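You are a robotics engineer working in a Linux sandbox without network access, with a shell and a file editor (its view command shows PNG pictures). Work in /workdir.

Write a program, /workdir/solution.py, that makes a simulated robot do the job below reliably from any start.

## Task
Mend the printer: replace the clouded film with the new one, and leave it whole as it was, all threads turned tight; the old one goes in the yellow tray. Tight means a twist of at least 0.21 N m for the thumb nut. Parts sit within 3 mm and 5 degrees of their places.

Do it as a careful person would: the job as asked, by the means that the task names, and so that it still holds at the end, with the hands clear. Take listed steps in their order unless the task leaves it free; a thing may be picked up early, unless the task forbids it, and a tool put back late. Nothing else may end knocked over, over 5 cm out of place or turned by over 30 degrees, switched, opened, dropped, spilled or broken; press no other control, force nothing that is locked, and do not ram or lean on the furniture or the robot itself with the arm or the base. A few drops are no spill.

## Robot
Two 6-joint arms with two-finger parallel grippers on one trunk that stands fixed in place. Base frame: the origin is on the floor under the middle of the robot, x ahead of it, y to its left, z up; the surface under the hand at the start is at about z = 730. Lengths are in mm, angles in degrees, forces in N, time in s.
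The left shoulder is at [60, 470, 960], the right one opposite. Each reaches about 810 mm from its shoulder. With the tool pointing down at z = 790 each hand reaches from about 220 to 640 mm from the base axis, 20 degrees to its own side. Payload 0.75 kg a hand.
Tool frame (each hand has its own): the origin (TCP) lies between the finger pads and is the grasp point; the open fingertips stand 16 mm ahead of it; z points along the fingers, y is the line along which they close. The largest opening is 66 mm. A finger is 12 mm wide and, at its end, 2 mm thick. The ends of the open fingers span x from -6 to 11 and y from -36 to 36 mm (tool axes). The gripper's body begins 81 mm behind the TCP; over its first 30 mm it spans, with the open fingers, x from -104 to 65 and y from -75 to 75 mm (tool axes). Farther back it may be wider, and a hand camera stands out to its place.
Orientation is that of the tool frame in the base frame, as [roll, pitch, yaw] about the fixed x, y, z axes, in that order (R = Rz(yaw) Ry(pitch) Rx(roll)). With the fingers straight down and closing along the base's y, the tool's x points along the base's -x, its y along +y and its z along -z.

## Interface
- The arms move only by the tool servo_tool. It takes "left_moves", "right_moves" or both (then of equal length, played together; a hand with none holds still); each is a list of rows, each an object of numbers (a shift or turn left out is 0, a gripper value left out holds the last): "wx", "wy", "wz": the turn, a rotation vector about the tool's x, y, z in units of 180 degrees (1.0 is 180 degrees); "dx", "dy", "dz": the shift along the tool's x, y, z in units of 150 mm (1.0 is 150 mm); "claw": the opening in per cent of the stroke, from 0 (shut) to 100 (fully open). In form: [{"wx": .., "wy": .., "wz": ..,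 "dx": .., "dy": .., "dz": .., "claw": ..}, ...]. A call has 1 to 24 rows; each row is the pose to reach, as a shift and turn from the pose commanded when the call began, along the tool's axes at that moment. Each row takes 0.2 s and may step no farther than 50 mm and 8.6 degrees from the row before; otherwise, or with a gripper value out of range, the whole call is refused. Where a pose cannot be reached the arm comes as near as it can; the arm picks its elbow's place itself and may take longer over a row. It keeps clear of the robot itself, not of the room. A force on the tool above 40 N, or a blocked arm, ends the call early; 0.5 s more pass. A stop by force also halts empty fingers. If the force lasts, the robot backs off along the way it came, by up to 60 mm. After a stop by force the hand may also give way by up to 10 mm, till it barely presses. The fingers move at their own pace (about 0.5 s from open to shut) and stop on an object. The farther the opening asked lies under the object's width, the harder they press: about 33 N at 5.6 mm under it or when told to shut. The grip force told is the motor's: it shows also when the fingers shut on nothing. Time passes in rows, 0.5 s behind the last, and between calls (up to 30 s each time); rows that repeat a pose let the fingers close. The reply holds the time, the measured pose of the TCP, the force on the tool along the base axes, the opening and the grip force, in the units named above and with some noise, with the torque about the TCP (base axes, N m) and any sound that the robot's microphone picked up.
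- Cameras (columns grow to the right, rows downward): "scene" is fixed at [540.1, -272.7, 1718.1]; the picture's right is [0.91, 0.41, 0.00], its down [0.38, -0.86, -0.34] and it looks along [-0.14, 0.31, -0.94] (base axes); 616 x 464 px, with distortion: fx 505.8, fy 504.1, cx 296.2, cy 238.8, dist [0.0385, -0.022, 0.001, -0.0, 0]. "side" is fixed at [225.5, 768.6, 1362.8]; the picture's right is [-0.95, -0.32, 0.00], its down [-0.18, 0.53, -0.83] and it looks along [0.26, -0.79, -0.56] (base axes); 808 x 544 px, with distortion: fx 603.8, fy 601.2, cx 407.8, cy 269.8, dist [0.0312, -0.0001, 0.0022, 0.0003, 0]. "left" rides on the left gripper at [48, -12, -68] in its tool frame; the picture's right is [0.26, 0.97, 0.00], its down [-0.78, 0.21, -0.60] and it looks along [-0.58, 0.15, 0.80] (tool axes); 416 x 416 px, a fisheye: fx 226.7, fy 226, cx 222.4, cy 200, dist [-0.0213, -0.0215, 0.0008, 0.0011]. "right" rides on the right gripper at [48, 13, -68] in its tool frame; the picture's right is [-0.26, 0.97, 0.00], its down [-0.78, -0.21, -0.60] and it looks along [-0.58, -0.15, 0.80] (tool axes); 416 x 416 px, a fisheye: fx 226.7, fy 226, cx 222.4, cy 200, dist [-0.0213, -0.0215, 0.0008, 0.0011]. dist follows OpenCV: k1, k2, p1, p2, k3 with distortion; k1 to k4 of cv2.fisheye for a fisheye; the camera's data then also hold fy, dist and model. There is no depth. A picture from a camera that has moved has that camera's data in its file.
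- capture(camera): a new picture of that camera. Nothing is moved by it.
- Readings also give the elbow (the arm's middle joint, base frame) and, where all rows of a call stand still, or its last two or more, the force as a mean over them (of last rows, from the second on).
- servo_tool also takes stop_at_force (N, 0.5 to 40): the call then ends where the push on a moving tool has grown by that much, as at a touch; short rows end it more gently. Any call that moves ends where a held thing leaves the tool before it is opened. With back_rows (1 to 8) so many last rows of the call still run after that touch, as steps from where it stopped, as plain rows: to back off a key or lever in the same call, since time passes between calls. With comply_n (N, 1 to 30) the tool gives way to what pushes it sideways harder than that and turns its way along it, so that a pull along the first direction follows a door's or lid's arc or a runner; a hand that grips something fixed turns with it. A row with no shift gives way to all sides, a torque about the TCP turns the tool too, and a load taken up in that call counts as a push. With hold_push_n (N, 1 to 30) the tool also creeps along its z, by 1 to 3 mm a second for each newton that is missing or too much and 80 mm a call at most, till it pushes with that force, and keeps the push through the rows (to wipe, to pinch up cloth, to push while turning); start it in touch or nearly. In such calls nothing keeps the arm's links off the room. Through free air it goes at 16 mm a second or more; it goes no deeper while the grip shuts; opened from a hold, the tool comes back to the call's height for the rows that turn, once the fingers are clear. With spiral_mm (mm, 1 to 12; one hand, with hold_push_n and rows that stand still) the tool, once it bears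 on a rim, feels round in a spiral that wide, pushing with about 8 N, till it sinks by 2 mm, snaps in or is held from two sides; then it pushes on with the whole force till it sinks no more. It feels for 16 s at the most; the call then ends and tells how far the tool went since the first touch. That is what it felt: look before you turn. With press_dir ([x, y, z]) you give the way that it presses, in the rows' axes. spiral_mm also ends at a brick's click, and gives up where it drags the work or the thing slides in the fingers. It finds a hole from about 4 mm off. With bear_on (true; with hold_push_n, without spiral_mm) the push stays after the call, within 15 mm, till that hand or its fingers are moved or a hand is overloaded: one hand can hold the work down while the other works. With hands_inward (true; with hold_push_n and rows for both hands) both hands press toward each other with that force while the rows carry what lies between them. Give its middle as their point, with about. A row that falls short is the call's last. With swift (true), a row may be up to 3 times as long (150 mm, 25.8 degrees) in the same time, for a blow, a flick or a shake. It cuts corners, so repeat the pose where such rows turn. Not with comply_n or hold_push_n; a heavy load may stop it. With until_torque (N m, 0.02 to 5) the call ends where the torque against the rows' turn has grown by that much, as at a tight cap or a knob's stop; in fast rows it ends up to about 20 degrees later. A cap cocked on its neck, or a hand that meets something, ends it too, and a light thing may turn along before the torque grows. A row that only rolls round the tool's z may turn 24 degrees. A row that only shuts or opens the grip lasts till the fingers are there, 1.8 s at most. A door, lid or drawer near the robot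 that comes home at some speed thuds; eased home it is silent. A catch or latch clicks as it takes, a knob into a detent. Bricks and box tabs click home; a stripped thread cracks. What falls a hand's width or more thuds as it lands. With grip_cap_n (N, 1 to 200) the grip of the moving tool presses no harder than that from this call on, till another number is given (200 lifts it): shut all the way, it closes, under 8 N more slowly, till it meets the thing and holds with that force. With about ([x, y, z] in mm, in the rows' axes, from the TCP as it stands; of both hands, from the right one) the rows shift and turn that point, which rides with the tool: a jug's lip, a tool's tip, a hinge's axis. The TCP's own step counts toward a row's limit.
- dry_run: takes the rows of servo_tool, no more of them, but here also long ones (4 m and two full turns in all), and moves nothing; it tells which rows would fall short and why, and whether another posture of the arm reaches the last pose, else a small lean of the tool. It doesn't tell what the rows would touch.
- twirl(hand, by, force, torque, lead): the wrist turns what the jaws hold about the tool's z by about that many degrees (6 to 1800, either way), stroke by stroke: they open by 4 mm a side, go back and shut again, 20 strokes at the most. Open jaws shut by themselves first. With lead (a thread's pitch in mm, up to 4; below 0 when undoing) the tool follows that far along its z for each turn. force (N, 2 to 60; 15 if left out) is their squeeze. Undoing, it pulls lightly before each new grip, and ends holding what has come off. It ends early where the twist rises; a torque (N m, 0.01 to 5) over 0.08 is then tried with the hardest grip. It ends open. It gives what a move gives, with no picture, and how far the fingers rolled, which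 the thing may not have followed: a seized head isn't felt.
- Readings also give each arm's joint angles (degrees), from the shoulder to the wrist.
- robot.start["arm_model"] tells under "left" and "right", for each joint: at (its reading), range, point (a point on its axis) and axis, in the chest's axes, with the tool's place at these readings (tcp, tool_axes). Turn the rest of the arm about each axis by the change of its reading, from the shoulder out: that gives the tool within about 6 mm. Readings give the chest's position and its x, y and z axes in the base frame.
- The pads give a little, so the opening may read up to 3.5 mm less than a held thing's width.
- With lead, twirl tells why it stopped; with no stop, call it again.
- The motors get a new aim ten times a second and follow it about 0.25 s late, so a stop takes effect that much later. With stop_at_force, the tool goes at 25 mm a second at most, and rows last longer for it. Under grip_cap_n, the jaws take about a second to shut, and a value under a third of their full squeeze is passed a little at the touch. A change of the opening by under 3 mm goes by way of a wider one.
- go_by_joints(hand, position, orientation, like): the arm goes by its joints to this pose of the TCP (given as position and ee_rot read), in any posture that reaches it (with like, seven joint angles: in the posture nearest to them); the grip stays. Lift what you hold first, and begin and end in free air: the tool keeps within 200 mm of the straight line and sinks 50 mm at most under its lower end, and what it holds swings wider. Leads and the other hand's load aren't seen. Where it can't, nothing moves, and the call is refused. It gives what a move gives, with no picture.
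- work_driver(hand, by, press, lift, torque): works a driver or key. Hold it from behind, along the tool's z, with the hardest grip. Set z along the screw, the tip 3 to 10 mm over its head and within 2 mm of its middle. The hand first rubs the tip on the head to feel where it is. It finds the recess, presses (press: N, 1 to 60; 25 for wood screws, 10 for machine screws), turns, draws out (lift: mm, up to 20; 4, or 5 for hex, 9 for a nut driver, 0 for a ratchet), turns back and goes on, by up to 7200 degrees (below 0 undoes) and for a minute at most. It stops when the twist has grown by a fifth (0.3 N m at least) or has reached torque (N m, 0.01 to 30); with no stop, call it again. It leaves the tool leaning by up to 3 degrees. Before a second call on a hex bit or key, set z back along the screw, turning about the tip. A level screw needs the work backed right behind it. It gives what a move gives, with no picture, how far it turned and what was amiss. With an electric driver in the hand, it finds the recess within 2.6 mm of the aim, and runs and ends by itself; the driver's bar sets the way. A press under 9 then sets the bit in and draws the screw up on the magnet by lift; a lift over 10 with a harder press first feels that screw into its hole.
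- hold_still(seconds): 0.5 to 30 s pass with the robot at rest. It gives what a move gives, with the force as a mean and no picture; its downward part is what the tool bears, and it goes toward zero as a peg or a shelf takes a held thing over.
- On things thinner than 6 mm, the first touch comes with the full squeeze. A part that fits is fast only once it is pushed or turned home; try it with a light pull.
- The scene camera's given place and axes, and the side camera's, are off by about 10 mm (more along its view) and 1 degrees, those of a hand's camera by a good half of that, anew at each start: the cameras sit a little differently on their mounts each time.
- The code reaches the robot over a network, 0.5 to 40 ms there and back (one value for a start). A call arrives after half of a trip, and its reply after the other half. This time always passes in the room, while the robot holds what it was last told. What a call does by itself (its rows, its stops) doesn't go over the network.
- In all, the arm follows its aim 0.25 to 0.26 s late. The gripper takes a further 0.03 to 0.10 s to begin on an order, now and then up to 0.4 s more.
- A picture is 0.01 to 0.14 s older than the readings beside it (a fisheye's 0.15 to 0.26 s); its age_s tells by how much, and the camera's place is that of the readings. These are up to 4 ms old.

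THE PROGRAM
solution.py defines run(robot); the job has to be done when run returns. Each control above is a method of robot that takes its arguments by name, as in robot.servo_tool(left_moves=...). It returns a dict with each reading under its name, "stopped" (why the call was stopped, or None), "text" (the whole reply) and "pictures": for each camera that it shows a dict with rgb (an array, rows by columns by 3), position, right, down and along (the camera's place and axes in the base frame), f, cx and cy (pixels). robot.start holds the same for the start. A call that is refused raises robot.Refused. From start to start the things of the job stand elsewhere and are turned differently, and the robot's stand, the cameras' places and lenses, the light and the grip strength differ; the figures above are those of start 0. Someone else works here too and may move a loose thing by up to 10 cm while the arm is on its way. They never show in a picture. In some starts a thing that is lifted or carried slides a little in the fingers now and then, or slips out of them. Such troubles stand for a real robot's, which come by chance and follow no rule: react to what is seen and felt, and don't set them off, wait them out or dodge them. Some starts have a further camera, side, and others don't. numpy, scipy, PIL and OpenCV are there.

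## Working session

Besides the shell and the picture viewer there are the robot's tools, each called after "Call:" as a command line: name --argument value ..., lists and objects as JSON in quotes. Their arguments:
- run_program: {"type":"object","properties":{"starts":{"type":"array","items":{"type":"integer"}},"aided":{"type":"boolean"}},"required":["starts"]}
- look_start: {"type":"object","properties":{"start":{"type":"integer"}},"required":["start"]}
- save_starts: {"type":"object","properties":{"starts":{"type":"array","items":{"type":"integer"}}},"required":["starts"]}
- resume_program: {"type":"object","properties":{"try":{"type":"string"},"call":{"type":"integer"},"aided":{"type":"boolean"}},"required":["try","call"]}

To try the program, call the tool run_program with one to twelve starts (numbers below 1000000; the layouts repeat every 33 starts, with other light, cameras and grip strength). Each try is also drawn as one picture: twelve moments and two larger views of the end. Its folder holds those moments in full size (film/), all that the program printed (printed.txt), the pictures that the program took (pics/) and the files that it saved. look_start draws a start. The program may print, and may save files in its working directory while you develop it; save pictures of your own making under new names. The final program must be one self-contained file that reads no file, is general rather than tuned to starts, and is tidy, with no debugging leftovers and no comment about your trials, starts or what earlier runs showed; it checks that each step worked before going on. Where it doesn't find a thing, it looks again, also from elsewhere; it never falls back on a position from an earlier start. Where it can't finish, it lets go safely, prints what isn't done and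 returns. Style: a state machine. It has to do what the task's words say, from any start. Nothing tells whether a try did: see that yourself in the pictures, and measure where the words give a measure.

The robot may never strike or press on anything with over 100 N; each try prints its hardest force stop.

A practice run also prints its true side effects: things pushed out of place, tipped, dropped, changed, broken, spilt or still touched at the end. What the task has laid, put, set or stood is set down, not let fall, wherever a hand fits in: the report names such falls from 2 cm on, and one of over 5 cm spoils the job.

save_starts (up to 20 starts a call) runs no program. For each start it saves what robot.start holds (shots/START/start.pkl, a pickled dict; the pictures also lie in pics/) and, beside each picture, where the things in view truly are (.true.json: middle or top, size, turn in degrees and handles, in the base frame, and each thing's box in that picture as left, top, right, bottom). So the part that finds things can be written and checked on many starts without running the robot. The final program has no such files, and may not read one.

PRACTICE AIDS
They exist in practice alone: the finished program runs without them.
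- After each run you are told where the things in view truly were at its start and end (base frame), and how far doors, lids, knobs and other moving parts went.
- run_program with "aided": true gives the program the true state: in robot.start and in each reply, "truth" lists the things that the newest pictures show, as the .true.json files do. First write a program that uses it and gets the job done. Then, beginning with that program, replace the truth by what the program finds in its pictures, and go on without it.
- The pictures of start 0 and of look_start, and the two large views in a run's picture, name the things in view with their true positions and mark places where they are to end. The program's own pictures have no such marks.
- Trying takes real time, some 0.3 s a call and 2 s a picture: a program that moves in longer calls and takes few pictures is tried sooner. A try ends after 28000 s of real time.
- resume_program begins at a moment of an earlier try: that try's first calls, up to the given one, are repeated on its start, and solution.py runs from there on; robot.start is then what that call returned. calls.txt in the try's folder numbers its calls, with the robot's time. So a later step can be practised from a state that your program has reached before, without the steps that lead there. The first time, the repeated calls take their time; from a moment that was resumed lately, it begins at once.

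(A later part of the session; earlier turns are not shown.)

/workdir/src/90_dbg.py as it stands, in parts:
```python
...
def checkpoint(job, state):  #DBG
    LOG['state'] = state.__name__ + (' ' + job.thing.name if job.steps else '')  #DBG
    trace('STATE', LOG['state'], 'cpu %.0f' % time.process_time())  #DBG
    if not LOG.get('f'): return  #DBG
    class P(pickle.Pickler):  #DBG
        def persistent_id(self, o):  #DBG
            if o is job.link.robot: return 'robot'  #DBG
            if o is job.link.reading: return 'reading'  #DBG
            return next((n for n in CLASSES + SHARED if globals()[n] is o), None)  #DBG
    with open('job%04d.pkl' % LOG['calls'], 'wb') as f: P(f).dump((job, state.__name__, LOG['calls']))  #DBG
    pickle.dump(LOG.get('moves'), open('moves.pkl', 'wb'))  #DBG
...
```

```bash
cd /workdir && cat src/50_world.py src/60_plan.py
```

```text
# ---------------------------------------------------------------------------
# Where things are
# ---------------------------------------------------------------------------


def room_in(cells):
    """For each cell of the grid, the distance to the nearest one that is not among these."""
    return cv2.distanceTransform(np.uint8(cells), cv2.DIST_L2, 3) * CELL


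class Printer:
    """A Kalman filter on the printer's place (x, y, z, yaw) and on each joint's offset and play."""
    OFFSET = np.array([1.3, 0.8, 0.8, 3.5, 1.5, 4.5])
    PLAY = np.array([0.12, 0.08, 0.08, 0.2, 0.2, 0.15])

    def __init__(self, arms, T):
        self.arms = arms
        self.x = np.r_[T[:3, 3], yaw_of(T), np.zeros(24)]
        self.P = np.diag(np.square(np.r_[30, 30, 4, 6, np.tile(np.r_[self.OFFSET, self.PLAY], 2)]))

    @property
    def pose(self):
        return shift(*self.x[:3]) @ turn_z(self.x[3])

    def error(self, arm, x):
        return x[4:].reshape(2, 2, 6)[self.arms.index(arm)].sum(0)

    def may_have_slid(self, distance):
        self.P[[0, 1, 3], [0, 1, 3]] += np.square([distance, distance, 0.3 * distance])

    def may_have_played(self, arm):
        play = 10 + 12 * self.arms.index(arm) + np.arange(6)
        keep = np.ones(len(self.x))
        keep[play] = 0.5
        self.x *= keep
        self.P *= np.outer(keep, keep)
        self.P[play, play] += 0.75 * self.PLAY ** 2
        arm.error = self.error(arm, self.x)

    def observe(self, arm, view, group, others, start=None):
        """Match the printer to a hand camera's picture, and learn from it if it matches."""
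        def seen(x):
            return inv(arm.chain.forward(arm.q + self.error(arm, x)) @ arm.mount) @ shift(*x[:3]) @ turn_z(x[3])

        expected = inv(seen(self.x))
        H = slopes(lambda d: untwist(expected @ seen(self.x + d)), len(self.x))
        belief = np.linalg.inv(4 * H @ self.P @ H.T + np.diag([1, 1, 1, 0.1, 0.1, 0.1]))
        fit = Fit(view, group, self.pose, belief, others, 6 if start is None else 14, start)
        miss = untwist(inv(self.pose) @ fit.pose)
        trace('  look', arm.name, 'q %.2f' % fit.quality, fit.count, miss)  #DBG
        if fit.quality > 0.55 and fit.count > 30:
            noise = np.linalg.inv(fit.information / 8 + 1e-4 * np.eye(6)) + np.diag([0.02] * 3 + [0.002] * 3)
            if miss @ np.linalg.solve(H @ self.P @ H.T + noise, miss) > 16:
                trace('  printer slid?')  #DBG
                self.may_have_slid(3)
            gain = self.P @ H.T @ np.linalg.inv(H @ self.P @ H.T + noise)
            self.x += gain @ miss
            self.P -= gain @ H @ self.P
            self.P = (self.P + self.P.T) / 2
            for each in self.arms:
                each.error = self.error(each, self.x)
            view.pose = arm.pose @ arm.mount
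            return True
        return False


class Thing:
    """A loose part. Its pose is kept relative to its parent: the printer, an arm, or None for the room.

    A nut is fast when it is tight, and undone by so many degrees from there.
    """

    def __init__(self, name, shape, period, seat=None, grips=()):
        self.name, self.shape, self.period, self.seat, self.grips = name, shape, period, seat, grips
        self.colour = shape.materials[0]
        self.parent = self.local = None
        self.lost = True
        self.fast, self.undone = True, 0.0

    @property
    def mounted(self):
        return isinstance(self.parent, Printer)

    @property
    def pose(self):
        return self.local if self.parent is None else self.parent.pose @ self.local

    def put(self, T, parent=None):
        self.parent, self.local = parent, T if parent is None else inv(parent.pose) @ T
        self.lost = False


class World:
    """What the cameras have shown of the printer, its parts, the tray and the free mat."""

    def __init__(self, link):
        self.link, self.printer = link, None
        self.nuts = [Thing(f"{name} thumb nut", NUT, 30, shift(0, y, FRAME_TOP), NUT_GRIPS)
                     for name, y in (("left", STUD_Y), ("right", -STUD_Y))]
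        self.frame = Thing("frame", FRAME, 180, shift(z=FILM_TOP), FRAME_GRIPS)
        self.old_film = Thing("clouded film", OLD_FILM, 360, shift(), FILM_GRIPS)
        self.new_film = Thing("new film", NEW_FILM, 360, shift(), FILM_GRIPS)
        self.tray = Thing("tray", TRAY, 180)
        self.things = [*self.nuts, self.frame, self.old_film, self.new_film, self.tray]
        self.mat, self.bare = np.zeros((2, *GRID.shape[:2]), bool)

    @property
    def table(self):
        return self.printer.pose[2, 3] - DECK

    def bodies(self, *without):
        known = [(t.shape, t.pose) for t in self.things if t.local is not None and t not in without]
        return known + [(PRINTER, self.printer.pose)] * (self.printer not in without)

    def held_by(self, arm):
        return next((t for t in self.things if t.parent is arm), None)

    def in_tray(self, thing):
        if thing.lost or self.tray.lost or thing.parent:
            return False
        return (np.abs(apply(inv(self.tray.pose) @ thing.pose, thing.shape.points)) < (80, 120, 32)).all()

    def on_studs(self, thing):
        T = inv(self.printer.pose) @ thing.pose
        return norm((T - thing.seat)[:2, 3]) < 4 and T[2, 3] < STUD_TOP - 2

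    def find_printer(self, view):
        """Look for the whole printer, as it stands at the start."""
        parts = [*self.nuts, self.frame, self.old_film]
        group = [(t.shape, t.seat) for t in parts]
        whole = group + [(PRINTER, shift())]
        fits = [Fit(view, whole, T @ turn_z(yaw), spread((20, 20, 10, 2, 2, 10)), [], 14 if view.fisheye else 4)
                for T in propose(view, group, TABLE + DECK, 180, count=2) for yaw in (0, 180)]
        trace('  find printer', view.camera, [(round(f.quality, 2), f.count, f.pose[:3, 3], round(yaw_of(f.pose))) for f in fits])  #DBG
        fits = [f for f in fits if f.quality > 0.5]
        if fits:
            self.printer = Printer(self.link.arms, levelled(max(fits, key=lambda f: f.count).pose, TABLE + DECK))
            for part in parts:
                part.parent, part.local, part.lost = self.printer, part.seat, False
        return bool(fits)

    def printer_group(self):
        """The printer with the parts that sit on it, and all the other bodies."""
        parts = [t for t in self.things if t.parent is self.printer and t.local is t.seat]
        return [(PRINTER, shift())] + [(t.shape, t.seat) for t in parts], self.bodies(self.printer, *parts)

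    def look(self, arm, at_printer=False, first=False):
        """A picture from a hand. Where the printer shows in it, it corrects the hand's and the printer's pose."""
        self.printer.may_have_played(arm)
        self.printer.may_have_slid(0.2)
        view = self.link.capture(arm.name)
        group, others = self.printer_group()
        P = self.printer.pose
        start = aim_roughly(view, [(shape, P @ T) for shape, T in group]) @ P if first else None
        found = self.printer.observe(arm, view, group, others, start)
        snap(self, view)  #DBG
        if at_printer and not found:
            self.printer.may_have_slid(30)
            starts = [P] + [T @ turn_z(180 * (abs(wrap(yaw_of(T) - yaw_of(P))) > 90))
                            for T in propose(view, group, P[2, 3], 360)]
            if not any(self.printer.observe(arm, view, group, others, T) for T in starts):
                raise Trouble("the printer is not where it was")
        return view

    def measure(self, view, thing, sigmas, starts=(np.eye(4),), frame=np.eye(4)):
        """Match a thing close to where it is thought to be; sigmas and starts are given in a frame fixed to it."""
        guess, belief, best = thing.pose, spread(sigmas, frame), None
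        for start in starts:
            fit = Fit(view, [(thing.shape, shift())], guess, belief, self.bodies(thing), 14,
                      guess @ frame @ start @ inv(frame))
            best = fit if best is None or fit.count * fit.quality > best.count * best.quality else best
            if best.quality > 0.85:
                break
        trace('  measure', thing.name, 'q %.2f' % best.quality, best.count, untwist(inv(guess) @ best.pose), versus(self, thing, best.pose))  #DBG
        if best.quality < 0.5 or best.count < 20 or not self.looks_like(view, thing, best.pose):
            return False
        thing.put(best.pose, thing.parent)
        return True

    def measure_held(self, view, thing):
        """Match a held thing, which may have slid or swung between the pads."""
        starts = [shift(z=z) @ turn_y(angle) for angle in (0, 8, -8, 18, -18, 30, -30) for z in (0, 7)]
        return self.measure(view, thing, (4, 1, 4, 1.5, 6, 1.5), starts, inv(thing.local) @ shift(*PAD))

    def locate(self, view, thing):
        """Match a thing that the hands don't hold where it was; if that is not convincing, in the whole picture."""
        return self.search(view, thing, [thing.pose @ turn_z(yaw) for yaw in (0, 15 if thing.shape is NUT else 4, -4)])

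    def looks_like(self, view, thing, T):
        others = self.bodies(thing)
        if thing.colour == BLUE and (agreement(view, [(OLD_FILM, T)], others, CREAM) > 0.4) != (thing is self.old_film):
            return False
        return agreement(view, [(thing.shape, T)], others, thing.colour) > 0.45

    def candidates(self, view, thing):
        """Poses at which a picture may show a thing: on the table, or on the printer."""
        others, P = self.bodies(thing), self.printer.pose
        alike = view.covered([apply(T, hull) for shape, T in others for hull in shape.hulls_of(thing.colour)])
        for floor in (self.table, P[2, 3]):
            for T in propose(view, [(thing.shape, shift())], floor, thing.period, alike):
                under = [(*T[:2, 3], self.table + 10)]
                if (PRINTER.distance(P, under) < 0) == (floor > self.table) and BACKDROP.distance(P, under) > 0:
                    yield T
        if thing.seat is not None and view.fisheye:
            yield P @ thing.seat

    def search(self, view, thing, guesses=()):
        """Put a thing where it best matches the picture; it is lost if it matches nowhere."""
        others, best, best_score = self.bodies(thing), None, 0
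        belief = spread((10, 10, 2, 1, 1, 10) if view.fisheye else (10, 10, 0.2, 0.1, 0.1, 10))
        for T in chain(guesses, self.candidates(view, thing)):
            if any(shape is thing.shape and norm((place - T)[:3, 3]) < 20 for shape, place in others):
                continue
            fit = Fit(view, [(thing.shape, shift())], T, belief, others, 14 if view.fisheye else 4)
            score = fit.count * fit.quality * (fit.quality > (0.5 if view.fisheye else 0.4))
            if score > best_score and self.looks_like(view, thing, fit.pose):
                best, best_score = fit, score
                if fit.quality > 0.88 and view.fisheye:
                    break
        trace('  search', view.camera, thing.name, *(('q %.2f' % best.quality, best.count, best.pose[:3, 3], round(yaw_of(best.pose)), versus(self, thing, best.pose)) if best else ['NOT FOUND']))  #DBG
        thing.lost = best is None
        if best:
            self.place(thing, best.pose)
        return not thing.lost

    def place(self, thing, T):
        """Note where a thing was seen: in its place on the printer, or loose."""
        thing.put(T)
        if thing.seat is not None:
            off = inv(self.printer.pose @ thing.seat) @ T
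            turned = abs(wrap(yaw_of(off) * 360 / thing.period)) * thing.period / 360
            if norm(off[:2, 3]) < 4 and tilt_of(off) < 3:
                if thing.shape is NUT and -3 < off[2, 3] < 9:
                    thing.put(T, self.printer)
                elif abs(off[2, 3]) < 3 and turned < 3:
                    thing.parent, thing.local = self.printer, thing.seat
            if thing.shape is NUT and not thing.mounted:
                thing.fast = False

    def survey(self):
        """See from above whether the loose things that no arm hides still lie where they did."""
        view = self.overview()
        for thing in self.things:
            if thing.local is None:
                self.search(view, thing)
            elif thing.parent is None and not thing.lost:
                pixels = view.project(apply(inv(view.pose) @ thing.pose, thing.shape.points))
                if (view.at(view.free, pixels) > 0).mean() > 0.6:
                    before = thing.pose
                    if self.search(view, thing, [before]) and norm(untwist(inv(before) @ thing.pose)[:3]) < 12:
                        thing.put(before)

    def overview(self):
        """A picture from the scene camera, whose pose is set by the printer; it also renews the free table."""
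        view = self.link.capture("scene")
        if self.link.scene_camera is None:
            P = self.printer.pose
            group, others = self.printer_group()
            belief = spread((8, 8, 15, 1, 1, 1), inv(P) @ view.pose)
            for T in propose(view, group[1:] or group, P[2, 3], 180, count=1):
                fit = Fit(view, group, P, belief, others, 4, shift(*(T - P)[:3, 3]) @ P)
                trace('  camera', fit.quality, fit.count, untwist(inv(P) @ fit.pose))  #DBG
                if fit.quality > 0.5 and norm((fit.pose - P)[:3, 3]) < 80:
                    view.pose = self.link.scene_camera = P @ inv(fit.pose) @ view.pose
        snap(self, view)  #DBG
        labels, light, seen = (view.from_above(a, self.table) for a in (view.labels, view.image[..., 1], view.free > 0))
        self.mat[seen] = labels[seen] == GREEN
        uneven = cv2.morphologyEx(light, cv2.MORPH_GRADIENT, np.ones((3, 3))) > 0.12 * light
        off_mat = room_in(room_in(self.mat) < 15) - 15
        self.bare[seen] = (self.mat | (labels == OTHER) & (off_mat < 120) & (~uneven | (off_mat < 8)))[seen]
        return view

# ---------------------------------------------------------------------------
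# Choosing grips, places and ways
# ---------------------------------------------------------------------------

HOVER = 50.0
# target is the thing's pose relative to its new parent.
Plan = namedtuple("Plan", "arm grip parent target")
# The arm, lean and range of tool yaws (printer's frame) for turning a nut.
Strokes = namedtuple("Strokes", "arm lean low high")


class Planner:
    def __init__(self, world):
        self.world, self.arms = world, world.link.arms

    def obstacles(self, *without):
        return self.world.bodies(*without) + [(PLATFORM, shift()), (BACKDROP, self.world.printer.pose)]

    def clearance(self, points, obstacles):
        return min(points[:, 2].min() - self.world.table, *[shape.distance(T, points) for shape, T in obstacles])

    def awkwardness(self, arm, T, opening, obstacles, hover=HOVER):
        """A cost for working at a tool pose; infinite where it is out of reach or blocked."""
        q = arm.joints_for(T)
        if joint_margin(q) < 1 or q[2] < 35 or joint_margin(arm.joints_for(shift(z=hover) @ T)) < -2:
            return np.inf
        points = hand_points(round(opening))
        if self.clearance(apply(T, points), obstacles) < 1:
            return np.inf
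        room = self.clearance(apply(T, points[points[:, 2] < -20]), obstacles)
        return np.square(np.maximum([(50 - q[2]) / 10, (15 - joint_margin(q)) / 5, (15 - room) / 5], 0)).sum()

    def lookout(self, arm, point, distance, height, bearing=0, yaw=0):
        """A tool pose from which the hand's camera sees a point, drawn back as far as the arm's reach asks."""
        x, y, _ = point - arm.chain.shoulder
        toward = shift(*point) @ turn_z(np.degrees(np.arctan2(y, x)) - arm.side * bearing)
        for back in range(0, 300, 20):
            T = toward @ shift(-distance - back, 0, height) @ turn_z(arm.side * yaw) @ turn_y(-10 - back / 8) @ DOWN
            if self.awkwardness(arm, T, FULL_OPEN, self.obstacles(), 0) < 3:
                return T
        raise Trouble(f"the {arm.name} hand finds no place to look from")

    def strokes(self, nut):
        """The widest stroke that either arm can make, leaning no more than it must."""
        seat, obstacles = self.world.printer.pose @ nut.seat, self.obstacles(nut)
        best, best_span = None, 0
        for lean in (0, 10, 20, 30):
            for arm in self.arms:
                x, y, _ = apply(inv(seat), arm.chain.shoulder)
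                low = None
                for yaw in np.degrees(np.arctan2(-y, -x)) + np.arange(-180, 181, 6):
                    T = seat @ nut_grip(yaw, lean).tool
                    if np.isinf(self.awkwardness(arm, T, 42, obstacles, 25)):
                        low = None
                    elif low is None:
                        low = yaw
                    elif yaw - low - lean > best_span and yaw - low >= 60:
                        best, best_span = Strokes(arm, lean, low, yaw), yaw - low - lean
            if best_span > 200:
                break
        if best is None:
            raise Trouble(f"no arm can turn the {nut.name}")
        trace('  strokes', best.arm.name, best[1:])  #DBG
        return best

    def spots(self, thing):
        """Poses (with costs) at which a thing could be set down on the free mat."""
        free = cv2.morphologyEx(np.uint8(self.world.bare), cv2.MORPH_CLOSE, np.ones((3, 3)))
        for shape, T in self.obstacles(thing):
            cells = (apply(T, np.concatenate(shape.hulls))[:, :2] - GRID[0, 0]) / CELL
            cv2.fillConvexPoly(free, cv2.convexHull(np.int32(cells[:, ::-1].round())), 0)
        room, off_mat = room_in(free), room_in(~self.world.mat)
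        centres = GRID[::5, ::5][room[::5, ::5] > 20]
        home, spots = (self.world.printer.pose @ thing.seat)[:2, 3], []
        for yaw in range(0, 360, 30):
            turn = turn_z(yaw_of(self.world.printer.pose) + yaw)
            cells = (centres[:, None] + apply(turn, thing.shape.points)[:, :2] - GRID[0, 0]) / CELL
            cells = tuple(np.clip(cells.round().astype(int), 0, np.array(room.shape) - 1).T)
            for centre, gap, overhang in zip(centres, room[cells].min(0), off_mat[cells].max(0)):
                if gap > 10:
                    cost = norm(centre - home) / 60 + max(35 - gap, 0) / 8 + min(overhang, 30) / 5
                    spots.append((cost, shift(*centre, self.world.table) @ turn))
        return sorted(spots, key=lambda spot: spot[0])

    def holds(self, thing, T):
        """The ways (cost, arm, grip) to take a thing that lies at T."""
        obstacles = self.obstacles(thing) + [(thing.shape, T)]
        holds = [(grip.cost + self.awkwardness(arm, T @ grip.tool, grip.width + 14, obstacles), arm, grip)
                 for arm in self.arms for grip in thing.grips]
        return sorted((hold for hold in holds if hold[0] < np.inf), key=lambda hold: hold[0])

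    def direct(self, thing, parent, holds, start, accept=lambda target: True):
        """The best plan that brings a thing from a start to a parent (None for the table) with one of these holds."""
        if parent is None:
            targets = self.spots(thing)
        elif parent is self.world.tray:
            targets = [(0, turn_z(yaw) @ shift(15, 0, 4)) for yaw in (0, 180)]
        elif thing.shape is NUT:
            strokes = self.strokes(thing)
            for _, arm, grip in holds:
                target = nut_grip(strokes.high - 3, strokes.lean).tool @ inv(grip.tool)
                if arm is strokes.arm and tilt_of(target) < 5:
                    return Plan(arm, grip, parent, thing.seat @ turn_z(yaw_of(target)))
            return None
        else:
            targets = [(0, thing.seat @ turn_z(yaw)) for yaw in range(0, 360, thing.period)]
        obstacles, best, best_cost = self.obstacles(thing), None, np.inf
        for target_cost, target in targets:
            T = target if parent is None else parent.pose @ target
            for hold_cost, arm, grip in holds:
                if target_cost + hold_cost >= best_cost:
                    break
                cost = target_cost + hold_cost + abs(arm.joints_for(T @ grip.tool) - arm.joints_for(start @ grip.tool))[5] / 90
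                if cost < best_cost:
                    cost += self.awkwardness(arm, T @ grip.tool, grip.width + 12, obstacles)
                if cost < best_cost:
                    if not accept(T):
                        break
                    best, best_cost = Plan(arm, grip, parent, target), cost
        return best

    def plan(self, thing, parent):
        """A plan that brings a thing to a parent, or else to a spot on the table from which one does."""
        if thing.parent in self.arms:
            holds = [(0, thing.parent, Grip(inv(thing.local), thing.parent.width, 0))]
        else:
            holds = self.holds(thing, thing.pose)
        plan = self.direct(thing, parent, holds, thing.pose)
        if plan is None and parent is not None:
            plan = self.direct(thing, None, holds[:12], thing.pose,
                               lambda T: self.direct(thing, parent, self.holds(thing, T), T))
        if plan is None:
            raise Trouble(f"there is no way to move the {thing.name}")
        trace('  plan', thing.name, plan.arm.name, 'yaw', round(yaw_of(plan.grip.tool @ DOWN)), 'lean', round(np.degrees(np.arcsin(-plan.grip.tool[2, 0]))), type(plan.parent).__name__, plan.target[:3, 3], round(yaw_of(plan.target)))  #DBG
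        return plan

    def route(self, arm, goal, opening):
        """Joint angles, row by row, on the lowest way that keeps the hand and its load clear."""
        load = self.world.held_by(arm)
        points, obstacles = hand_points(round(opening)), self.obstacles(load)
        if load:
            points = np.r_[points, apply(load.local, load.shape.points)]
        ends = [arm.pose, goal]
        gaps = [self.clearance(apply(T, points), obstacles) for T in ends]

        def clear(q):
            T = arm.pose_at(q)
            need = min(15, *[min(gap - 2, 4) + 0.5 * norm((T - end)[:2, 3]) for gap, end in zip(gaps, ends)])
            return self.clearance(apply(T, points), obstacles) >= need

        for level in [0, *self.world.table + np.arange(80, 400, 20)]:
            up, down = ([np.clip(arm.joints_for(shift(z=share * max(level - T[2, 3], 0)) @ T), JOINT_LOW - 2, JOINT_HIGH + 2)
                         for share in (0.2, 0.5, 1)] for T in ends)
            path = arm.through([arm.q, *up, *down[::-1], arm.joints_for(goal)], *((30, 8) if load else (55, 16)))
            if all(map(clear, [*path, *(path[1:] + path[:-1]) / 2])):
                trace('  route', arm.name, level, len(path), np.round(gaps))  #DBG
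                return path
        raise Trouble(f"the {arm.name} arm finds no clear way")
```

```bash
cd /workdir && cat src/70_job.py; cat dev/fake.py; cat dev/sub.py; cat dev/show.py
```

```text
# ---------------------------------------------------------------------------
# The job
# ---------------------------------------------------------------------------

THREAD, PITCH = 6 * 360, 1.0
# The wrist's friction is part of the torque reading, so tight is asked for with a wide margin over 0.21 N m.
TIGHT_READING = 0.48
NUT_OPENING = 41
MOST_TROUBLES = 8
# Where to aim, beside the studs as seen, after so many misses.
AIMS = ((0, 0), (0, 0), (0, 2.5), (0, -2.5), (2.5, 0), (-2.5, 0))


class Job:
    """A state machine: each state is a method that returns the next state, and any trouble leads to recover."""

    def __init__(self, robot):
        self.link = Link(robot)
        self.world = World(self.link)
        self.planner = Planner(self.world)
        self.resting, self.calibrated = set(), set()
        self.arm = self.thing = self.goal = self.plan = None
        self.troubles, self.misses = Counter(), Counter()

    def run(self, state=None):
        state = state or self.decide
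        while state:
            checkpoint(self, state)  #DBG
            try:
                state = state()
            except Trouble as trouble:
                trace('TROUBLE', trouble)  #DBG
                print(f"{state.__name__}: {trouble}")
                self.troubles[self.thing] += 1
                if sum(self.troubles.values()) > globals().get('STOP_AFTER', 99): return checkpoint(self, self.recover)  #DBG
                state = self.recover if self.troubles[self.thing] <= MOST_TROUBLES else self.give_up

    # Moves that several states share

    @staticmethod
    def rest_pose(arm, yaw=0):
        return shift(400, arm.side * 500, 1080) @ turn_z(arm.side * yaw) @ turn_y(-55) @ DOWN

    def rest(self, *arms):
        for arm in arms:
            if arm not in self.resting:
                arm.drive(self.planner.route(arm, self.rest_pose(arm), arm.width))
                arm.fix_command()
                self.resting.add(arm)

    def travel(self, arm, T, opening=None):
        self.rest(*[other for other in self.link.arms if other is not arm])
        self.resting.discard(arm)
        self.arm = arm
        arm.drive(self.planner.route(arm, T, opening or arm.width), rest=2, width=opening)

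    def close_on(self, arm, width):
        arm.set_opening(0)
        trace('  grip', arm.width, arm.get('grip_force'))  #DBG
        if not arm.grips(width):
            raise Trouble(f"the fingers shut to {arm.width} mm, not on the {self.thing.name}")

    def let_go(self, arm):
        arm.relax()
        arm.set_opening(min(arm.width + 12, FULL_OPEN))

    def look_at_load(self, arm, at_printer=False):
        if not self.world.measure_held(self.world.look(arm, at_printer), self.thing):
            raise Trouble(f"the {self.thing.name} does not show in the hand")

    # Choosing what comes next

    def open_steps(self):
        """What is left to do, in order: (thing, where it goes), with None for the table."""
        world = self.world
        stack = [world.new_film, world.frame, *world.nuts[::-1]]
        steps = [(part, world.printer) for part in stack if not (part.mounted and part.fast)]
        if not world.in_tray(world.old_film):
            steps.insert(0, (world.old_film, world.tray))
        lowest = min([part.seat[2, 3] for part in stack if not part.mounted] + [FRAME_TOP])
        return [(part, None) for part in stack[::-1] if part.mounted and part.seat[2, 3] > lowest] + steps

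    def decide(self):
        world = self.world
        if any(arm.mount is None for arm in self.link.arms):
            return self.calibrate_cameras
        if world.printer is None:
            return self.find_printer
        if len(self.calibrated) < 2:
            return self.calibrate_arm
        world.survey()
        steps = self.open_steps()
        if not steps:
            return self.inspect
        self.thing, self.goal = steps[0]
        if any(thing.lost for thing in world.things):
            return self.find
        if self.thing.shape is NUT and self.thing.mounted:
            return self.screw_on if self.goal else self.unscrew
        return self.pick

    # Getting to know the scene

    def calibrate_cameras(self):
        """Find each hand camera's place on its hand from the outline of the fingers."""
        for arm in self.link.arms:
            best = 0.0
            for yaw in (0, -25, 25):
                arm.drive(arm.through([arm.q, arm.joints_for(self.rest_pose(arm, yaw))], 55, 16))
                arm.fix_command()
                shots = []
                for width in (FULL_OPEN, 48):
                    arm.set_opening(width, rest=1)
                    shots.append((self.link.capture(arm.name, False), arm.width))
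                mount, quality = fit_mount(shots, inv(arm.pose) @ shots[-1][0].pose)
                trace('  mount', arm.name, quality, mount[:3, 3])  #DBG
                if quality >= best:
                    arm.mount, best = mount, quality
                if best > 0.85:
                    break
            self.resting.add(arm)
        return self.decide

    def find_printer(self):
        """Look from above, and failing that from each hand in turn."""
        if self.world.find_printer(self.link.capture("scene")):
            return self.decide
        for arm in self.link.arms:
            home = arm.q
            high = shift(300, arm.side * 130, 1060) @ turn_z(arm.side * -30) @ DOWN
            arm.drive(arm.through([home, arm.joints_for(high)], 55, 16), rest=2, width=FULL_OPEN)
            view = self.link.capture(arm.name)
            arm.drive(arm.through([arm.q, home], 55, 16))
            if self.world.find_printer(view):
                return self.decide
        raise Trouble("the printer is not in sight")

    def calibrate_arm(self):
        """Learn the offsets of one arm's joints from three views of the printer."""
        arm = next(arm for arm in self.link.arms[::-1] if arm not in self.calibrated)
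        for index, place in enumerate(((150, 190, 0, 30), (110, 110, -20, 10), (110, 120, 30, -30))):
            self.travel(arm, self.planner.lookout(arm, self.world.printer.pose[:3, 3], *place), FULL_OPEN)
            self.world.look(arm, True, index == 0)
        self.rest(arm)
        self.calibrated.add(arm)
        return self.decide

    def find(self):
        """Look for a lost thing from above, then from the hands: where it was seen last, and all over the mat."""
        world = self.world
        thing = self.thing = next(thing for thing in world.things if thing.lost)
        self.rest(*self.link.arms)
        world.search(world.overview(), thing)
        thing.lost = True
        points = [] if thing.local is None else [thing.pose[:3, 3]] * 2
        points += list(apply(world.printer.pose, [(0, 0, 0), (-140, 0, -DECK), (-30, -240, -DECK), (-30, 240, -DECK)]))
        for index, point in enumerate(points):
            arm = self.link.arms[bool(point[1] < 0)]
            self.travel(arm, self.planner.lookout(arm, point, 30, 170, 0, 60 * (index % 2)), FULL_OPEN)
            if world.search(world.look(arm), thing):
                return self.decide
        raise Trouble(f"the {thing.name} is not in sight")

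    # Moving one part

    def pick(self):
        """Come down on the part, looking twice whether it is still there, and lift it."""
        world, thing = self.world, self.thing
        self.plan = arm, grip, _, _ = self.planner.plan(thing, self.goal)
        mounted, planned = thing.mounted, thing.pose
        self.travel(arm, shift(z=HOVER) @ planned @ grip.tool, grip.width + 14)
        for height in (18, 0):
            view = world.look(arm, mounted)
            if not (mounted or world.locate(view, thing)):
                raise Trouble(f"the {thing.name} is not where it was")
            change = untwist(inv(planned) @ thing.pose)
            if norm(change[:3]) > 15 or norm(change[3:]) > (25 if thing.shape is NUT else 8):
                raise Trouble(f"the {thing.name} has moved")
            arm.move(shift(z=height) @ thing.pose @ grip.tool, pace=10, rest=1)
        arm.settle(thing.pose @ grip.tool, side=0.8)
        self.close_on(arm, grip.width)
        thing.put(thing.pose, arm)
        if not mounted:
            arm.rise(35, free=False, rest=1)
        elif not arm.slide(STUD_TOP + 12 - thing.seat[2, 3], step=10):
            raise Trouble(f"the {thing.name} sticks on the studs")
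        self.look_at_load(arm)
        return self.mount if self.plan.parent is world.printer else self.set_down

    def set_down(self):
        """Lower the part onto the table or into the tray until it bears, let go, and see where it lies."""
        world, thing = self.world, self.thing
        arm, _, parent, target = self.plan

        def tool(height):
            return shift(z=height) @ (target if parent is None else parent.pose @ target) @ inv(thing.local)

        self.travel(arm, tool(45 if parent else 35))
        view = world.look(arm)
        seen = world.measure_held(view, thing)
        if parent:
            planned = parent.pose
            if not world.locate(view, parent) or norm(untwist(inv(planned) @ parent.pose)) > 25:
                raise Trouble("the tray has moved")
            arm.settle(tool(40), side=2, height=6)
        if seen:
            arm.move(tool(14), pace=10, free=False)
        if arm.slide(tool(-20)[2, 3] - arm.pose[2, 3], step=5):
            raise Trouble(f"nothing bears the {thing.name}")
        if seen and arm.pose[2, 3] > tool(9)[2, 3]:
            raise Trouble(f"something lies under the {thing.name}")
        self.let_go(arm)
        thing.put(thing.pose)
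        arm.rise(HOVER, rest=1)
        if not world.locate(world.look(arm), thing):
            raise Trouble(f"the {thing.name} is not where it was set down")
        if parent and not world.in_tray(thing):
            raise Trouble(f"the {thing.name} is not all in the tray")
        return self.decide

    def mount(self):
        """Bring the part's holes over the studs by sight, then lower it by feel."""
        world, thing = self.world, self.thing
        arm, _, printer, target = self.plan
        holes = np.array([(0, 0, 0)] if thing.shape is NUT else [(0, -STUD_Y, 0), (0, STUD_Y, 0)])
        aim = AIMS[self.misses[thing] % len(AIMS)]

        def tool(height):
            return printer.pose @ shift(*aim, STUD_TOP + height - target[2, 3]) @ target @ inv(thing.local)

        def offsets():
            """Each hole's offset from the tip of its stud."""
            return apply(inv(printer.pose) @ thing.pose, holes) - apply(levelled(target, STUD_TOP), holes)

        self.travel(arm, tool(18))
        self.look_at_load(arm, True)
        for height in (6, 3, 3):
            arm.settle(tool(height), side=0.4, height=2, point=thing.local[:3, 3])
            self.look_at_load(arm, True)
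            trace('  offsets', offsets().ravel())  #DBG
            if norm(offsets()[:, :2] - aim).max() < 0.8 and height < 6:
                break
        arm.slide(-9 - offsets()[:, 2].mean(), step=4.5)
        self.look_at_load(arm)
        trace('  offsets', offsets().ravel())  #DBG
        if offsets()[:, 2].max() > -2 or norm(offsets()[:, :2]).max() > 3:
            self.misses[thing] += 1
            raise Trouble(f"the {thing.name} missed a stud")
        if thing.shape is NUT:
            thing.put(thing.pose, printer)
            thing.undone, thing.fast = THREAD, False
            return self.screw_on
        arm.slide(target[2, 3] - STUD_TOP - offsets()[:, 2].mean() - 4, step=8)
        self.let_go(arm)
        thing.put(printer.pose @ thing.seat)
        arm.rise(HOVER, rest=1)
        if not (world.locate(world.look(arm), thing) and thing.mounted):
            raise Trouble(f"the {thing.name} is not down in its place")
        return self.decide

    # Turning a nut

    def nut_tool(self, strokes, yaw, firm=False):
        """The tool's pose around the nut on its stud."""
        return self.world.printer.pose @ shift(*self.thing.local[:3, 3]) @ nut_grip(yaw, strokes.lean, firm).tool

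    def tool_yaw(self, strokes):
        yaw = yaw_of(inv(self.world.printer.pose) @ strokes.arm.pose @ DOWN)
        middle = (strokes.low + strokes.high) / 2
        return middle + wrap(yaw - middle)

    def look_at_nut(self, arm):
        nut = self.thing
        nut.local = shift(*nut.seat[:2, 3], nut.local[2, 3]) @ turn_z(yaw_of(nut.local))
        if not self.world.measure(self.world.look(arm, True), nut, (2, 2, 2, 0.5, 0.5, 20), (shift(), turn_z(15))):
            nut.lost = True
            raise Trouble(f"the {nut.name} does not show on its stud")

    def swing(self, strokes, angle, pace, rise=0.0, firm=False, **options):
        """Turn the hand about the stud."""
        arm, yaw = strokes.arm, self.tool_yaw(strokes)
        shares = eased(abs(angle) / pace) if strokes.lean else np.linspace(0, 1, int(abs(angle) / pace) + 2)[1:]
        path = [arm.joints_for(shift(z=rise * f) @ self.nut_tool(strokes, yaw + angle * f, firm)) for f in (0, *shares)]
        arm.drive(arm.q + np.array(path[1:]) - path[0], **options)

    def grip_flats(self, strokes, near, firm=False):
        """Bring the open fingers to a pair of the nut's flats close to a yaw, and shut on them."""
        def flats(yaw):
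            return yaw + (yaw_of(self.thing.local) - yaw) % 30 - 15

        arm = strokes.arm
        yaw = flats(np.clip(near, strokes.low + 15, strokes.high - 15))
        if norm((arm.pose - self.nut_tool(strokes, self.tool_yaw(strokes)))[:3, 3]) < 8:
            self.swing(strokes, yaw - self.tool_yaw(strokes), 14 if strokes.lean else 23, width=NUT_OPENING, rest=2)
        else:
            self.travel(arm, shift(z=25) @ self.nut_tool(strokes, yaw), NUT_OPENING)
            self.look_at_nut(arm)
            arm.move(self.nut_tool(strokes, yaw), pace=10, rest=1)
        self.look_at_nut(arm)
        arm.settle(self.nut_tool(strokes, np.clip(flats(yaw), strokes.low, strokes.high), firm), side=1.0, roll=5)
        self.close_on(arm, NUT_WIDTH)

    def turn_nut(self, strokes, angle, press=0.0, firm=False):
        nut, rise = self.thing, PITCH * angle / 360
        nut.local, nut.undone, nut.fast = nut.local @ shift(z=rise) @ turn_z(angle), nut.undone + angle, False
        self.swing(strokes, angle, 10 if strokes.lean or firm else 23, rise - press, firm, free=False)
        trace('   turned %.0f to %.0f' % (angle, nut.undone), 'z %.1f' % nut.local[2, 3], strokes.arm.get('contact_force'), strokes.arm.get('torque'), strokes.arm.width, (inv(self.nut_tool(strokes, self.tool_yaw(strokes), firm)) @ strokes.arm.pose)[:3, 3], round(self.tool_yaw(strokes), 1))  #DBG

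    def unscrew(self):
        """Turn the nut up stroke by stroke, and lift it off once it is past the thread's end."""
        nut, strokes = self.thing, self.planner.strokes(self.thing)
        arm = strokes.arm
        while True:
            self.grip_flats(strokes, strokes.low)
            self.turn_nut(strokes, np.clip(THREAD + 120 - nut.undone, 30, strokes.high - self.tool_yaw(strokes)))
            if nut.undone > THREAD + 60:
                break
        nut.put(nut.pose, arm)
        if not arm.slide(12, step=4):
            nut.undone = THREAD - 200
            raise Trouble(f"the {nut.name} does not come off")
        arm.rise(10, rest=1)
        self.look_at_load(arm)
        self.plan = self.planner.plan(nut, None)
        return self.set_down

    def screw_on(self):
        """Run the nut down its thread, to a little short of its seat."""
        nut, strokes = self.thing, self.planner.strokes(self.thing)
        gripped = strokes.arm.grips(NUT_WIDTH)
        while nut.undone > 50:
            if not gripped:
                self.grip_flats(strokes, strokes.high)
            angle = min(self.tool_yaw(strokes) - strokes.low, nut.undone - 35)
            self.turn_nut(strokes, -angle, press=1.0 if nut.undone > THREAD - 360 else 0.0)
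            gripped = False
        return self.tighten

    def tighten(self):
        """Turn on in small steps until the torque shows that the nut is tight."""
        nut, strokes = self.thing, self.planner.strokes(self.thing)
        arm, limit = strokes.arm, nut.undone - 540
        while nut.undone > limit:
            self.grip_flats(strokes, (strokes.low + strokes.high) / 2 + 55, firm=True)
            torque = 0.0
            while self.tool_yaw(strokes) > strokes.low + 12:
                self.turn_nut(strokes, -12 if torque < 0.25 else -5, firm=True)
                torque = arm.get("torque")[2]
                if torque >= TIGHT_READING:
                    trace('  tight at', nut.undone, torque)  #DBG
                    nut.undone, nut.fast = 0.0, True
                    self.let_go(arm)
                    arm.rise(25, rest=1)
                    self.look_at_nut(arm)
                    return self.decide
        raise Trouble(f"the {nut.name} does not get tight")

    # Ending, and going on after trouble

    def inspect(self):
        """Look the printer over and take the hands away."""
        world = self.world
        arm = self.link.arms[bool(world.printer.pose[1, 3] < 0)]
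        self.travel(arm, self.planner.lookout(arm, world.printer.pose[:3, 3], 40, 140, 0, 45), FULL_OPEN)
        view = world.look(arm, True)
        for self.thing in (world.new_film, world.frame, *world.nuts):
            if not (world.locate(view, self.thing) and self.thing.mounted):
                raise Trouble(f"the {self.thing.name} does not show in its place")
        self.rest(*self.link.arms)
        world.survey()
        if self.open_steps():
            raise Trouble("a part has left its place")
        print("The new film is in, both thumb nuts are tight, and the clouded film lies in the tray.")

    def recover(self):
        """Stop pressing. Carry on with a part that is still held clear of the studs; else let go and back off."""
        arm, world = self.arm, self.world
        if arm is None or arm in self.resting:
            return self.decide
        arm.relax()
        load = world.held_by(arm)
        if load and arm.width > 3 and arm.get("grip_force") > 8:
            if not world.on_studs(load):
                arm.rise(20, free=False, rest=1)
                seen = world.measure_held(world.look(arm), load)
                world.survey()
                onward = seen and self.troubles[load] % 3 and not world.tray.lost
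                self.plan = self.planner.plan(load, self.goal if onward else None)
                return self.mount if self.plan.parent is world.printer else self.set_down
            arm.slide(-STUD_TOP, step=5)
        self.let_go(arm)
        if load:
            load.put(load.pose)
            load.lost = True
        arm.rise(30, free=False)
        return self.decide

    def give_up(self):
        """Lower what is held until it bears, let go, take the hands away and tell what is not done."""
        arm, world = self.arm, self.world
        steps = self.open_steps() if world.printer else []
        if arm and arm not in self.resting:
            with suppress(Trouble):
                if world.held_by(arm) and arm.width > 3:
                    arm.slide(world.table - arm.pose[2, 3], step=8)
            with suppress(Trouble):
                self.let_go(arm)
                arm.rise(30, free=False)
                self.rest(arm)
        print("The printer is not mended.")
        for thing, goal in steps:
            what = "taken off" if goal is None else "put in the tray" if goal is world.tray else "fitted"
            print(f"Not done: the {thing.name} is not {what}.")


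def run(robot):
    if dev_run(robot): return  #DBG
    Job(robot).run()
# kinematic stand-in for the robot: checks planning and control flow offline (perception is replaced by belief)
exec(open('/workdir/dev/off.py').read())
import json
class Fake:
    class Refused(Exception): pass
    def __init__(s,i):
        s.i=i;s.start=pickle.load(open(f'/workdir/shots/{i}/start.pkl','rb'));s.t=0;s.truth={}
        for f in glob.glob(f'/workdir/shots/{i}/pics/*.true.json'):
            for t in json.load(open(f))['things']:
                if 'centre' in t: s.truth[t['name']]=t
        s.r={k:v for k,v in s.start.items() if k!='pictures'};s.r['text']='';s.r['stopped']=None
    def capture(s,camera): return dict(text='',stopped=None,pictures=s.start['pictures'])
def patch(r,job,jitter=None):
    w=job.world
    def drive(self,path,rest=0,free=True,width=None):
        for q in path:
            if joint_margin(q)<-3: raise Trouble(f'beyond reach {q}')
        r.t+=0.5*(1+len(path)//24)+0.2*(len(path)+rest)+0.3*(width is not None);LOG['t']=r.t;LOG['calls']+=1
        q=np.array(path[-1]);th=w.held_by(self)
        if th and LOG['state'].split()[0] in('set_down','mount'):
            low=w.table+4*(job.plan.parent is w.tray) if LOG['state'].startswith('set_down') else 790+th.seat[2,3]+6*(th.shape is NUT)
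            d=low-(self.pose_at(q)@th.local)[2,3]
            if d>0:q=self.joints_for(shift(z=d)@self.pose_at(q))
        self.q=q
        if width is not None:self.width=width
    Arm.drive=drive;Arm.fix_command=lambda self:None
    def so(self,width,rest=0): self.width=width;r.t+=1
    Arm.set_opening=so
    Job.close_on=lambda self,arm,width: so(arm,width)
    globals()['fit_mount']=lambda shots,nom:(nom,1)
    World.look=lambda *a,**k:None
    World.measure=lambda *a,**k:True
    def loc(self,view,th):
        self.place(th,th.pose);return True
    World.locate=loc
    Arm.grips=lambda self,w:abs(self.width-w)<1
    get=Arm.__dict__.get('_get') or Arm.get;Arm._get=get
    Arm.get=lambda self,k:[0,0,0.13+max(0,-job.thing.undone)*0.0125] if k=='torque' else get(self,k)
    c=r.truth['small printer']['centre'];P=shift(c[0]-22,c[1],790)
    def fp(self,view):
        self.printer=Printer(self.link.arms,P)
        for p in [*self.nuts,self.frame,self.old_film]: p.parent,p.local,p.lost=self.printer,p.seat,False
        return True
    World.find_printer=fp
    def fv(self):
        g=GRID-P[:2,3];self.mat=(g[...,0]>-230)&(g[...,0]<160)&(g[...,1]>-350)&(g[...,1]<330)&(GRID[...,0]>215);self.bare=(GRID[...,0]>215)&(g[...,1]>-370)&(g[...,1]<420)
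    World.overview=fv
    def search(self,view,th):
        t=r.truth['new film' if th is self.new_film else 'yellow tray']
        T=shift(*t['centre'][:2],730)@turn_z(t['yaw'])
        th.put(T@turn_z(90)@shift(10) if th is self.new_film else T);return True
    def survey(self):
        fv(self)
        for th in self.things:
            if th.local is None: search(self,None,th)
    World.survey=survey
if __name__=='__main__':
  for i in (list(map(int,sys.argv[1:])) or range(33)):
    t0=time.time();r=Fake(i);job=Job(r);patch(r,job);out=[]
    if len(sys.argv)!=2: trace=lambda *a: out.append(a)
    job.run()
    print(i,job.world.printer.x[:2],'sim %.0f cpu %.0f'%(r.t,time.time()-t0),[(o[1][0],o[2][0],round(o[2][2]-o[2][1])) for o in out if o[0]=='  strokes'][:2],[(o[2][0],o[4],o[6])+(tuple((o[8][:2]-job.world.printer.x[:2]).astype(int).tolist())+(o[9],) if o[7]=='NoneType' else ()) for o in out if o[0]=='  plan'][:6],flush=True)
def sub(f,a,b):
    f='/workdir/'+f; s=open(f).read(); assert s.count(a)==1,(f,a,s.count(a)); open(f,'w').write(s.replace(a,b))
# show.py run n1 n2 ... : overlays believed poses on snapshots
exec(open('/workdir/dev/off.py').read())
SH={'frame':FRAME,'clouded film':OLD_FILM,'new film':NEW_FILM,'tray':TRAY,'left thumb nut':NUT,'right thumb nut':NUT}
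def bodies_of(v): return [(SH[n],T) for n,T in v.d['things'].items() if T is not None]+[(PRINTER,v.d['printer'])]
if __name__=='__main__':
    a=[x for x in sys.argv[2:] if not x.startswith('-')];o=[x for x in sys.argv[2:] if x.startswith('-')]
    S=next((float(x[2:]) for x in o if x[1]=='s'),1.5);cols=next((int(x[2:]) for x in o if x[1]=='c'),3)
    ims=[]
    for n in a:
        v=load(f'/workdir/runs/{sys.argv[1]}/snap{int(n):04d}.pkl')
        im=draw(v,[] if '-n' in o else [(s,inv(v.pose)@T) for s,T in bodies_of(v)],S,alledges='-a' in o)
        cv2.putText(im,f"{n} {v.d['state']}",(4,14),0,0.5,(255,255,255));ims.append(im)
    sheet(ims,min(cols,len(ims)))
```

```bash
cd /workdir && export OMP_NUM_THREADS=1 OPENBLAS_NUM_THREADS=1 && sed -i "s/if job.steps else/if job.thing else/" src/90_dbg.py && cat dev/off.py && time python3 dev/fake.py 1 6 10 7 0 24 2>&1 | tail -40
```

```text
import glob
for f in sorted(glob.glob('/workdir/src/*.py')): exec(compile(open(f).read(),f,'exec'))
def load(f):
    d=pickle.load(open(f,'rb'));v=View(d['pic']);v.pose=d['pose'];v.free=cv2.distanceTransform(np.unpackbits(d['free'])[:v.labels.size].reshape(v.labels.shape),cv2.DIST_L2,3);v.d=d;v.n=0;return v
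def draw(v,bodies,S=3,crop=None,alledges=False):
    im=cv2.resize((255*(np.clip(v.image,0,255)/255)**0.75).astype(np.uint8)[...,::-1],None,fx=S,fy=S,interpolation=cv2.INTER_CUBIC)
    cs,_=cv2.findContours(cv2.resize((v.free>0).astype(np.uint8),None,fx=S,fy=S,interpolation=0),cv2.RETR_LIST,cv2.CHAIN_APPROX_NONE);cv2.drawContours(im,cs,-1,(120,60,120),1)
    for sh,T in bodies:
        if alledges:
            p=(apply(T,sh.edges)[:,:1]*np.linspace(0,1,40)[:,None]+apply(T,sh.edges)[:,1:]*np.linspace(1,0,40)[:,None]).reshape(-1,3)
            d=cast(bodies,p/norm(p)[:,None])[0];px=v.project(p[d>norm(p)-0.5])
        else: px=visible_edges(v,sh,T,bodies)[1]
        for x,y in px: cv2.circle(im,(int((x+.5)*S),int((y+.5)*S)),1,(0,255,255),-1)
    if crop: x,y,r=[int(c*S) for c in crop];im=cv2.copyMakeBorder(im,r,r,r,r,0)[y:y+2*r,x:x+2*r]
    return im
def sheet(ims,cols,out='/workdir/tmp/m.png'):
    ims=list(ims);H=max(i.shape[0] for i in ims);W=max(i.shape[1] for i in ims)
    ims=[cv2.copyMakeBorder(i,0,H-i.shape[0],0,W-i.shape[1],0) for i in ims]
    while len(ims)%cols: ims.append(ims[0]*0)
    cv2.imwrite(out,np.vstack([np.hstack(ims[i:i+cols]) for i in range(0,len(ims),cols)]))
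The new film is in, both thumb nuts are tight, and the clouded film lies in the tray.
1 [ 433. -125.] sim 482 cpu 3 [('r', 0, 336), ('r', 0, 336)] [('r', 75, 0, -133, 110, 120), ('r', 75, 0, -103, -145, 120), ('r', -90, 0, -148, -25, 0), ('l', 90, -30), ('r', -90, 0), ('r', -90, 0)]
pick: there is no way to move the frame
pick: there is no way to move the frame
pick: there is no way to move the frame
pick: there is no way to move the frame
pick: there is no way to move the frame
pick: there is no way to move the frame
pick: there is no way to move the frame
pick: there is no way to move the frame
pick: there is no way to move the frame
The printer is not mended.
Not done: the frame is not taken off.
Not done: the clouded film is not put in the tray.
Not done: the new film is not fitted.
Not done: the right thumb nut is not fitted.
Not done: the left thumb nut is not fitted.
6 [ 383. -125.] sim 221 cpu 3 [('r', 0, 336), ('r', 0, 336)] [('r', 75, 0, -113, 125, 60), ('r', 75, 0, 52, -190, 90)]
The new film is in, both thumb nuts are tight, and the clouded film lies in the tray.
10 [483. -75.] sim 663 cpu 3 [('l', 30, 132), ('r', 0, 336)] [('l', -105, 30, -123, 75, 90), ('r', 75, 0, -108, -150, 120), ('r', 90, 0, -168, -45, 0), ('l', -90, 30), ('r', -90, 0), ('r', 90, 0)]
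The new film is in, both thumb nuts are tight, and the clouded film lies in the tray.
7 [433.  75.] sim 632 cpu 4 [('l', 0, 336), ('r', 10, 156)] [('l', -15, 0, -148, 120, 90), ('r', 45, 10, 17, -165, 60), ('l', -90, 0, -148, -30, 0), ('l', -90, 0), ('r', -90, -20), ('l', -90, 0)]
The new film is in, both thumb nuts are tight, and the clouded film lies in the tray.
0 [433. -25.] sim 496 cpu 3 [('l', 0, 336), ('r', 0, 336)] [('l', -15, 0, -148, 115, 90), ('r', 75, 0, -133, -95, 120), ('r', 90, 0, -148, -245, 180), ('l', -90, 10), ('r', -90, 0), ('r', 90, 0)]
The new film is in, both thumb nuts are tight, and the clouded film lies in the tray.
24 [483.  75.] sim 666 cpu 3 [('l', 0, 336), ('r', 30, 132)] [('l', -15, 0, -153, 90, 120), ('r', -15, 30, -48, -165, 90), ('l', -90, 0, -168, -60, 0), ('l', -90, 0), ('r', -90, -30), ('l', -90, 0)]
real	0m19.780s
user	0m19.482s
sys	0m0.265s
```

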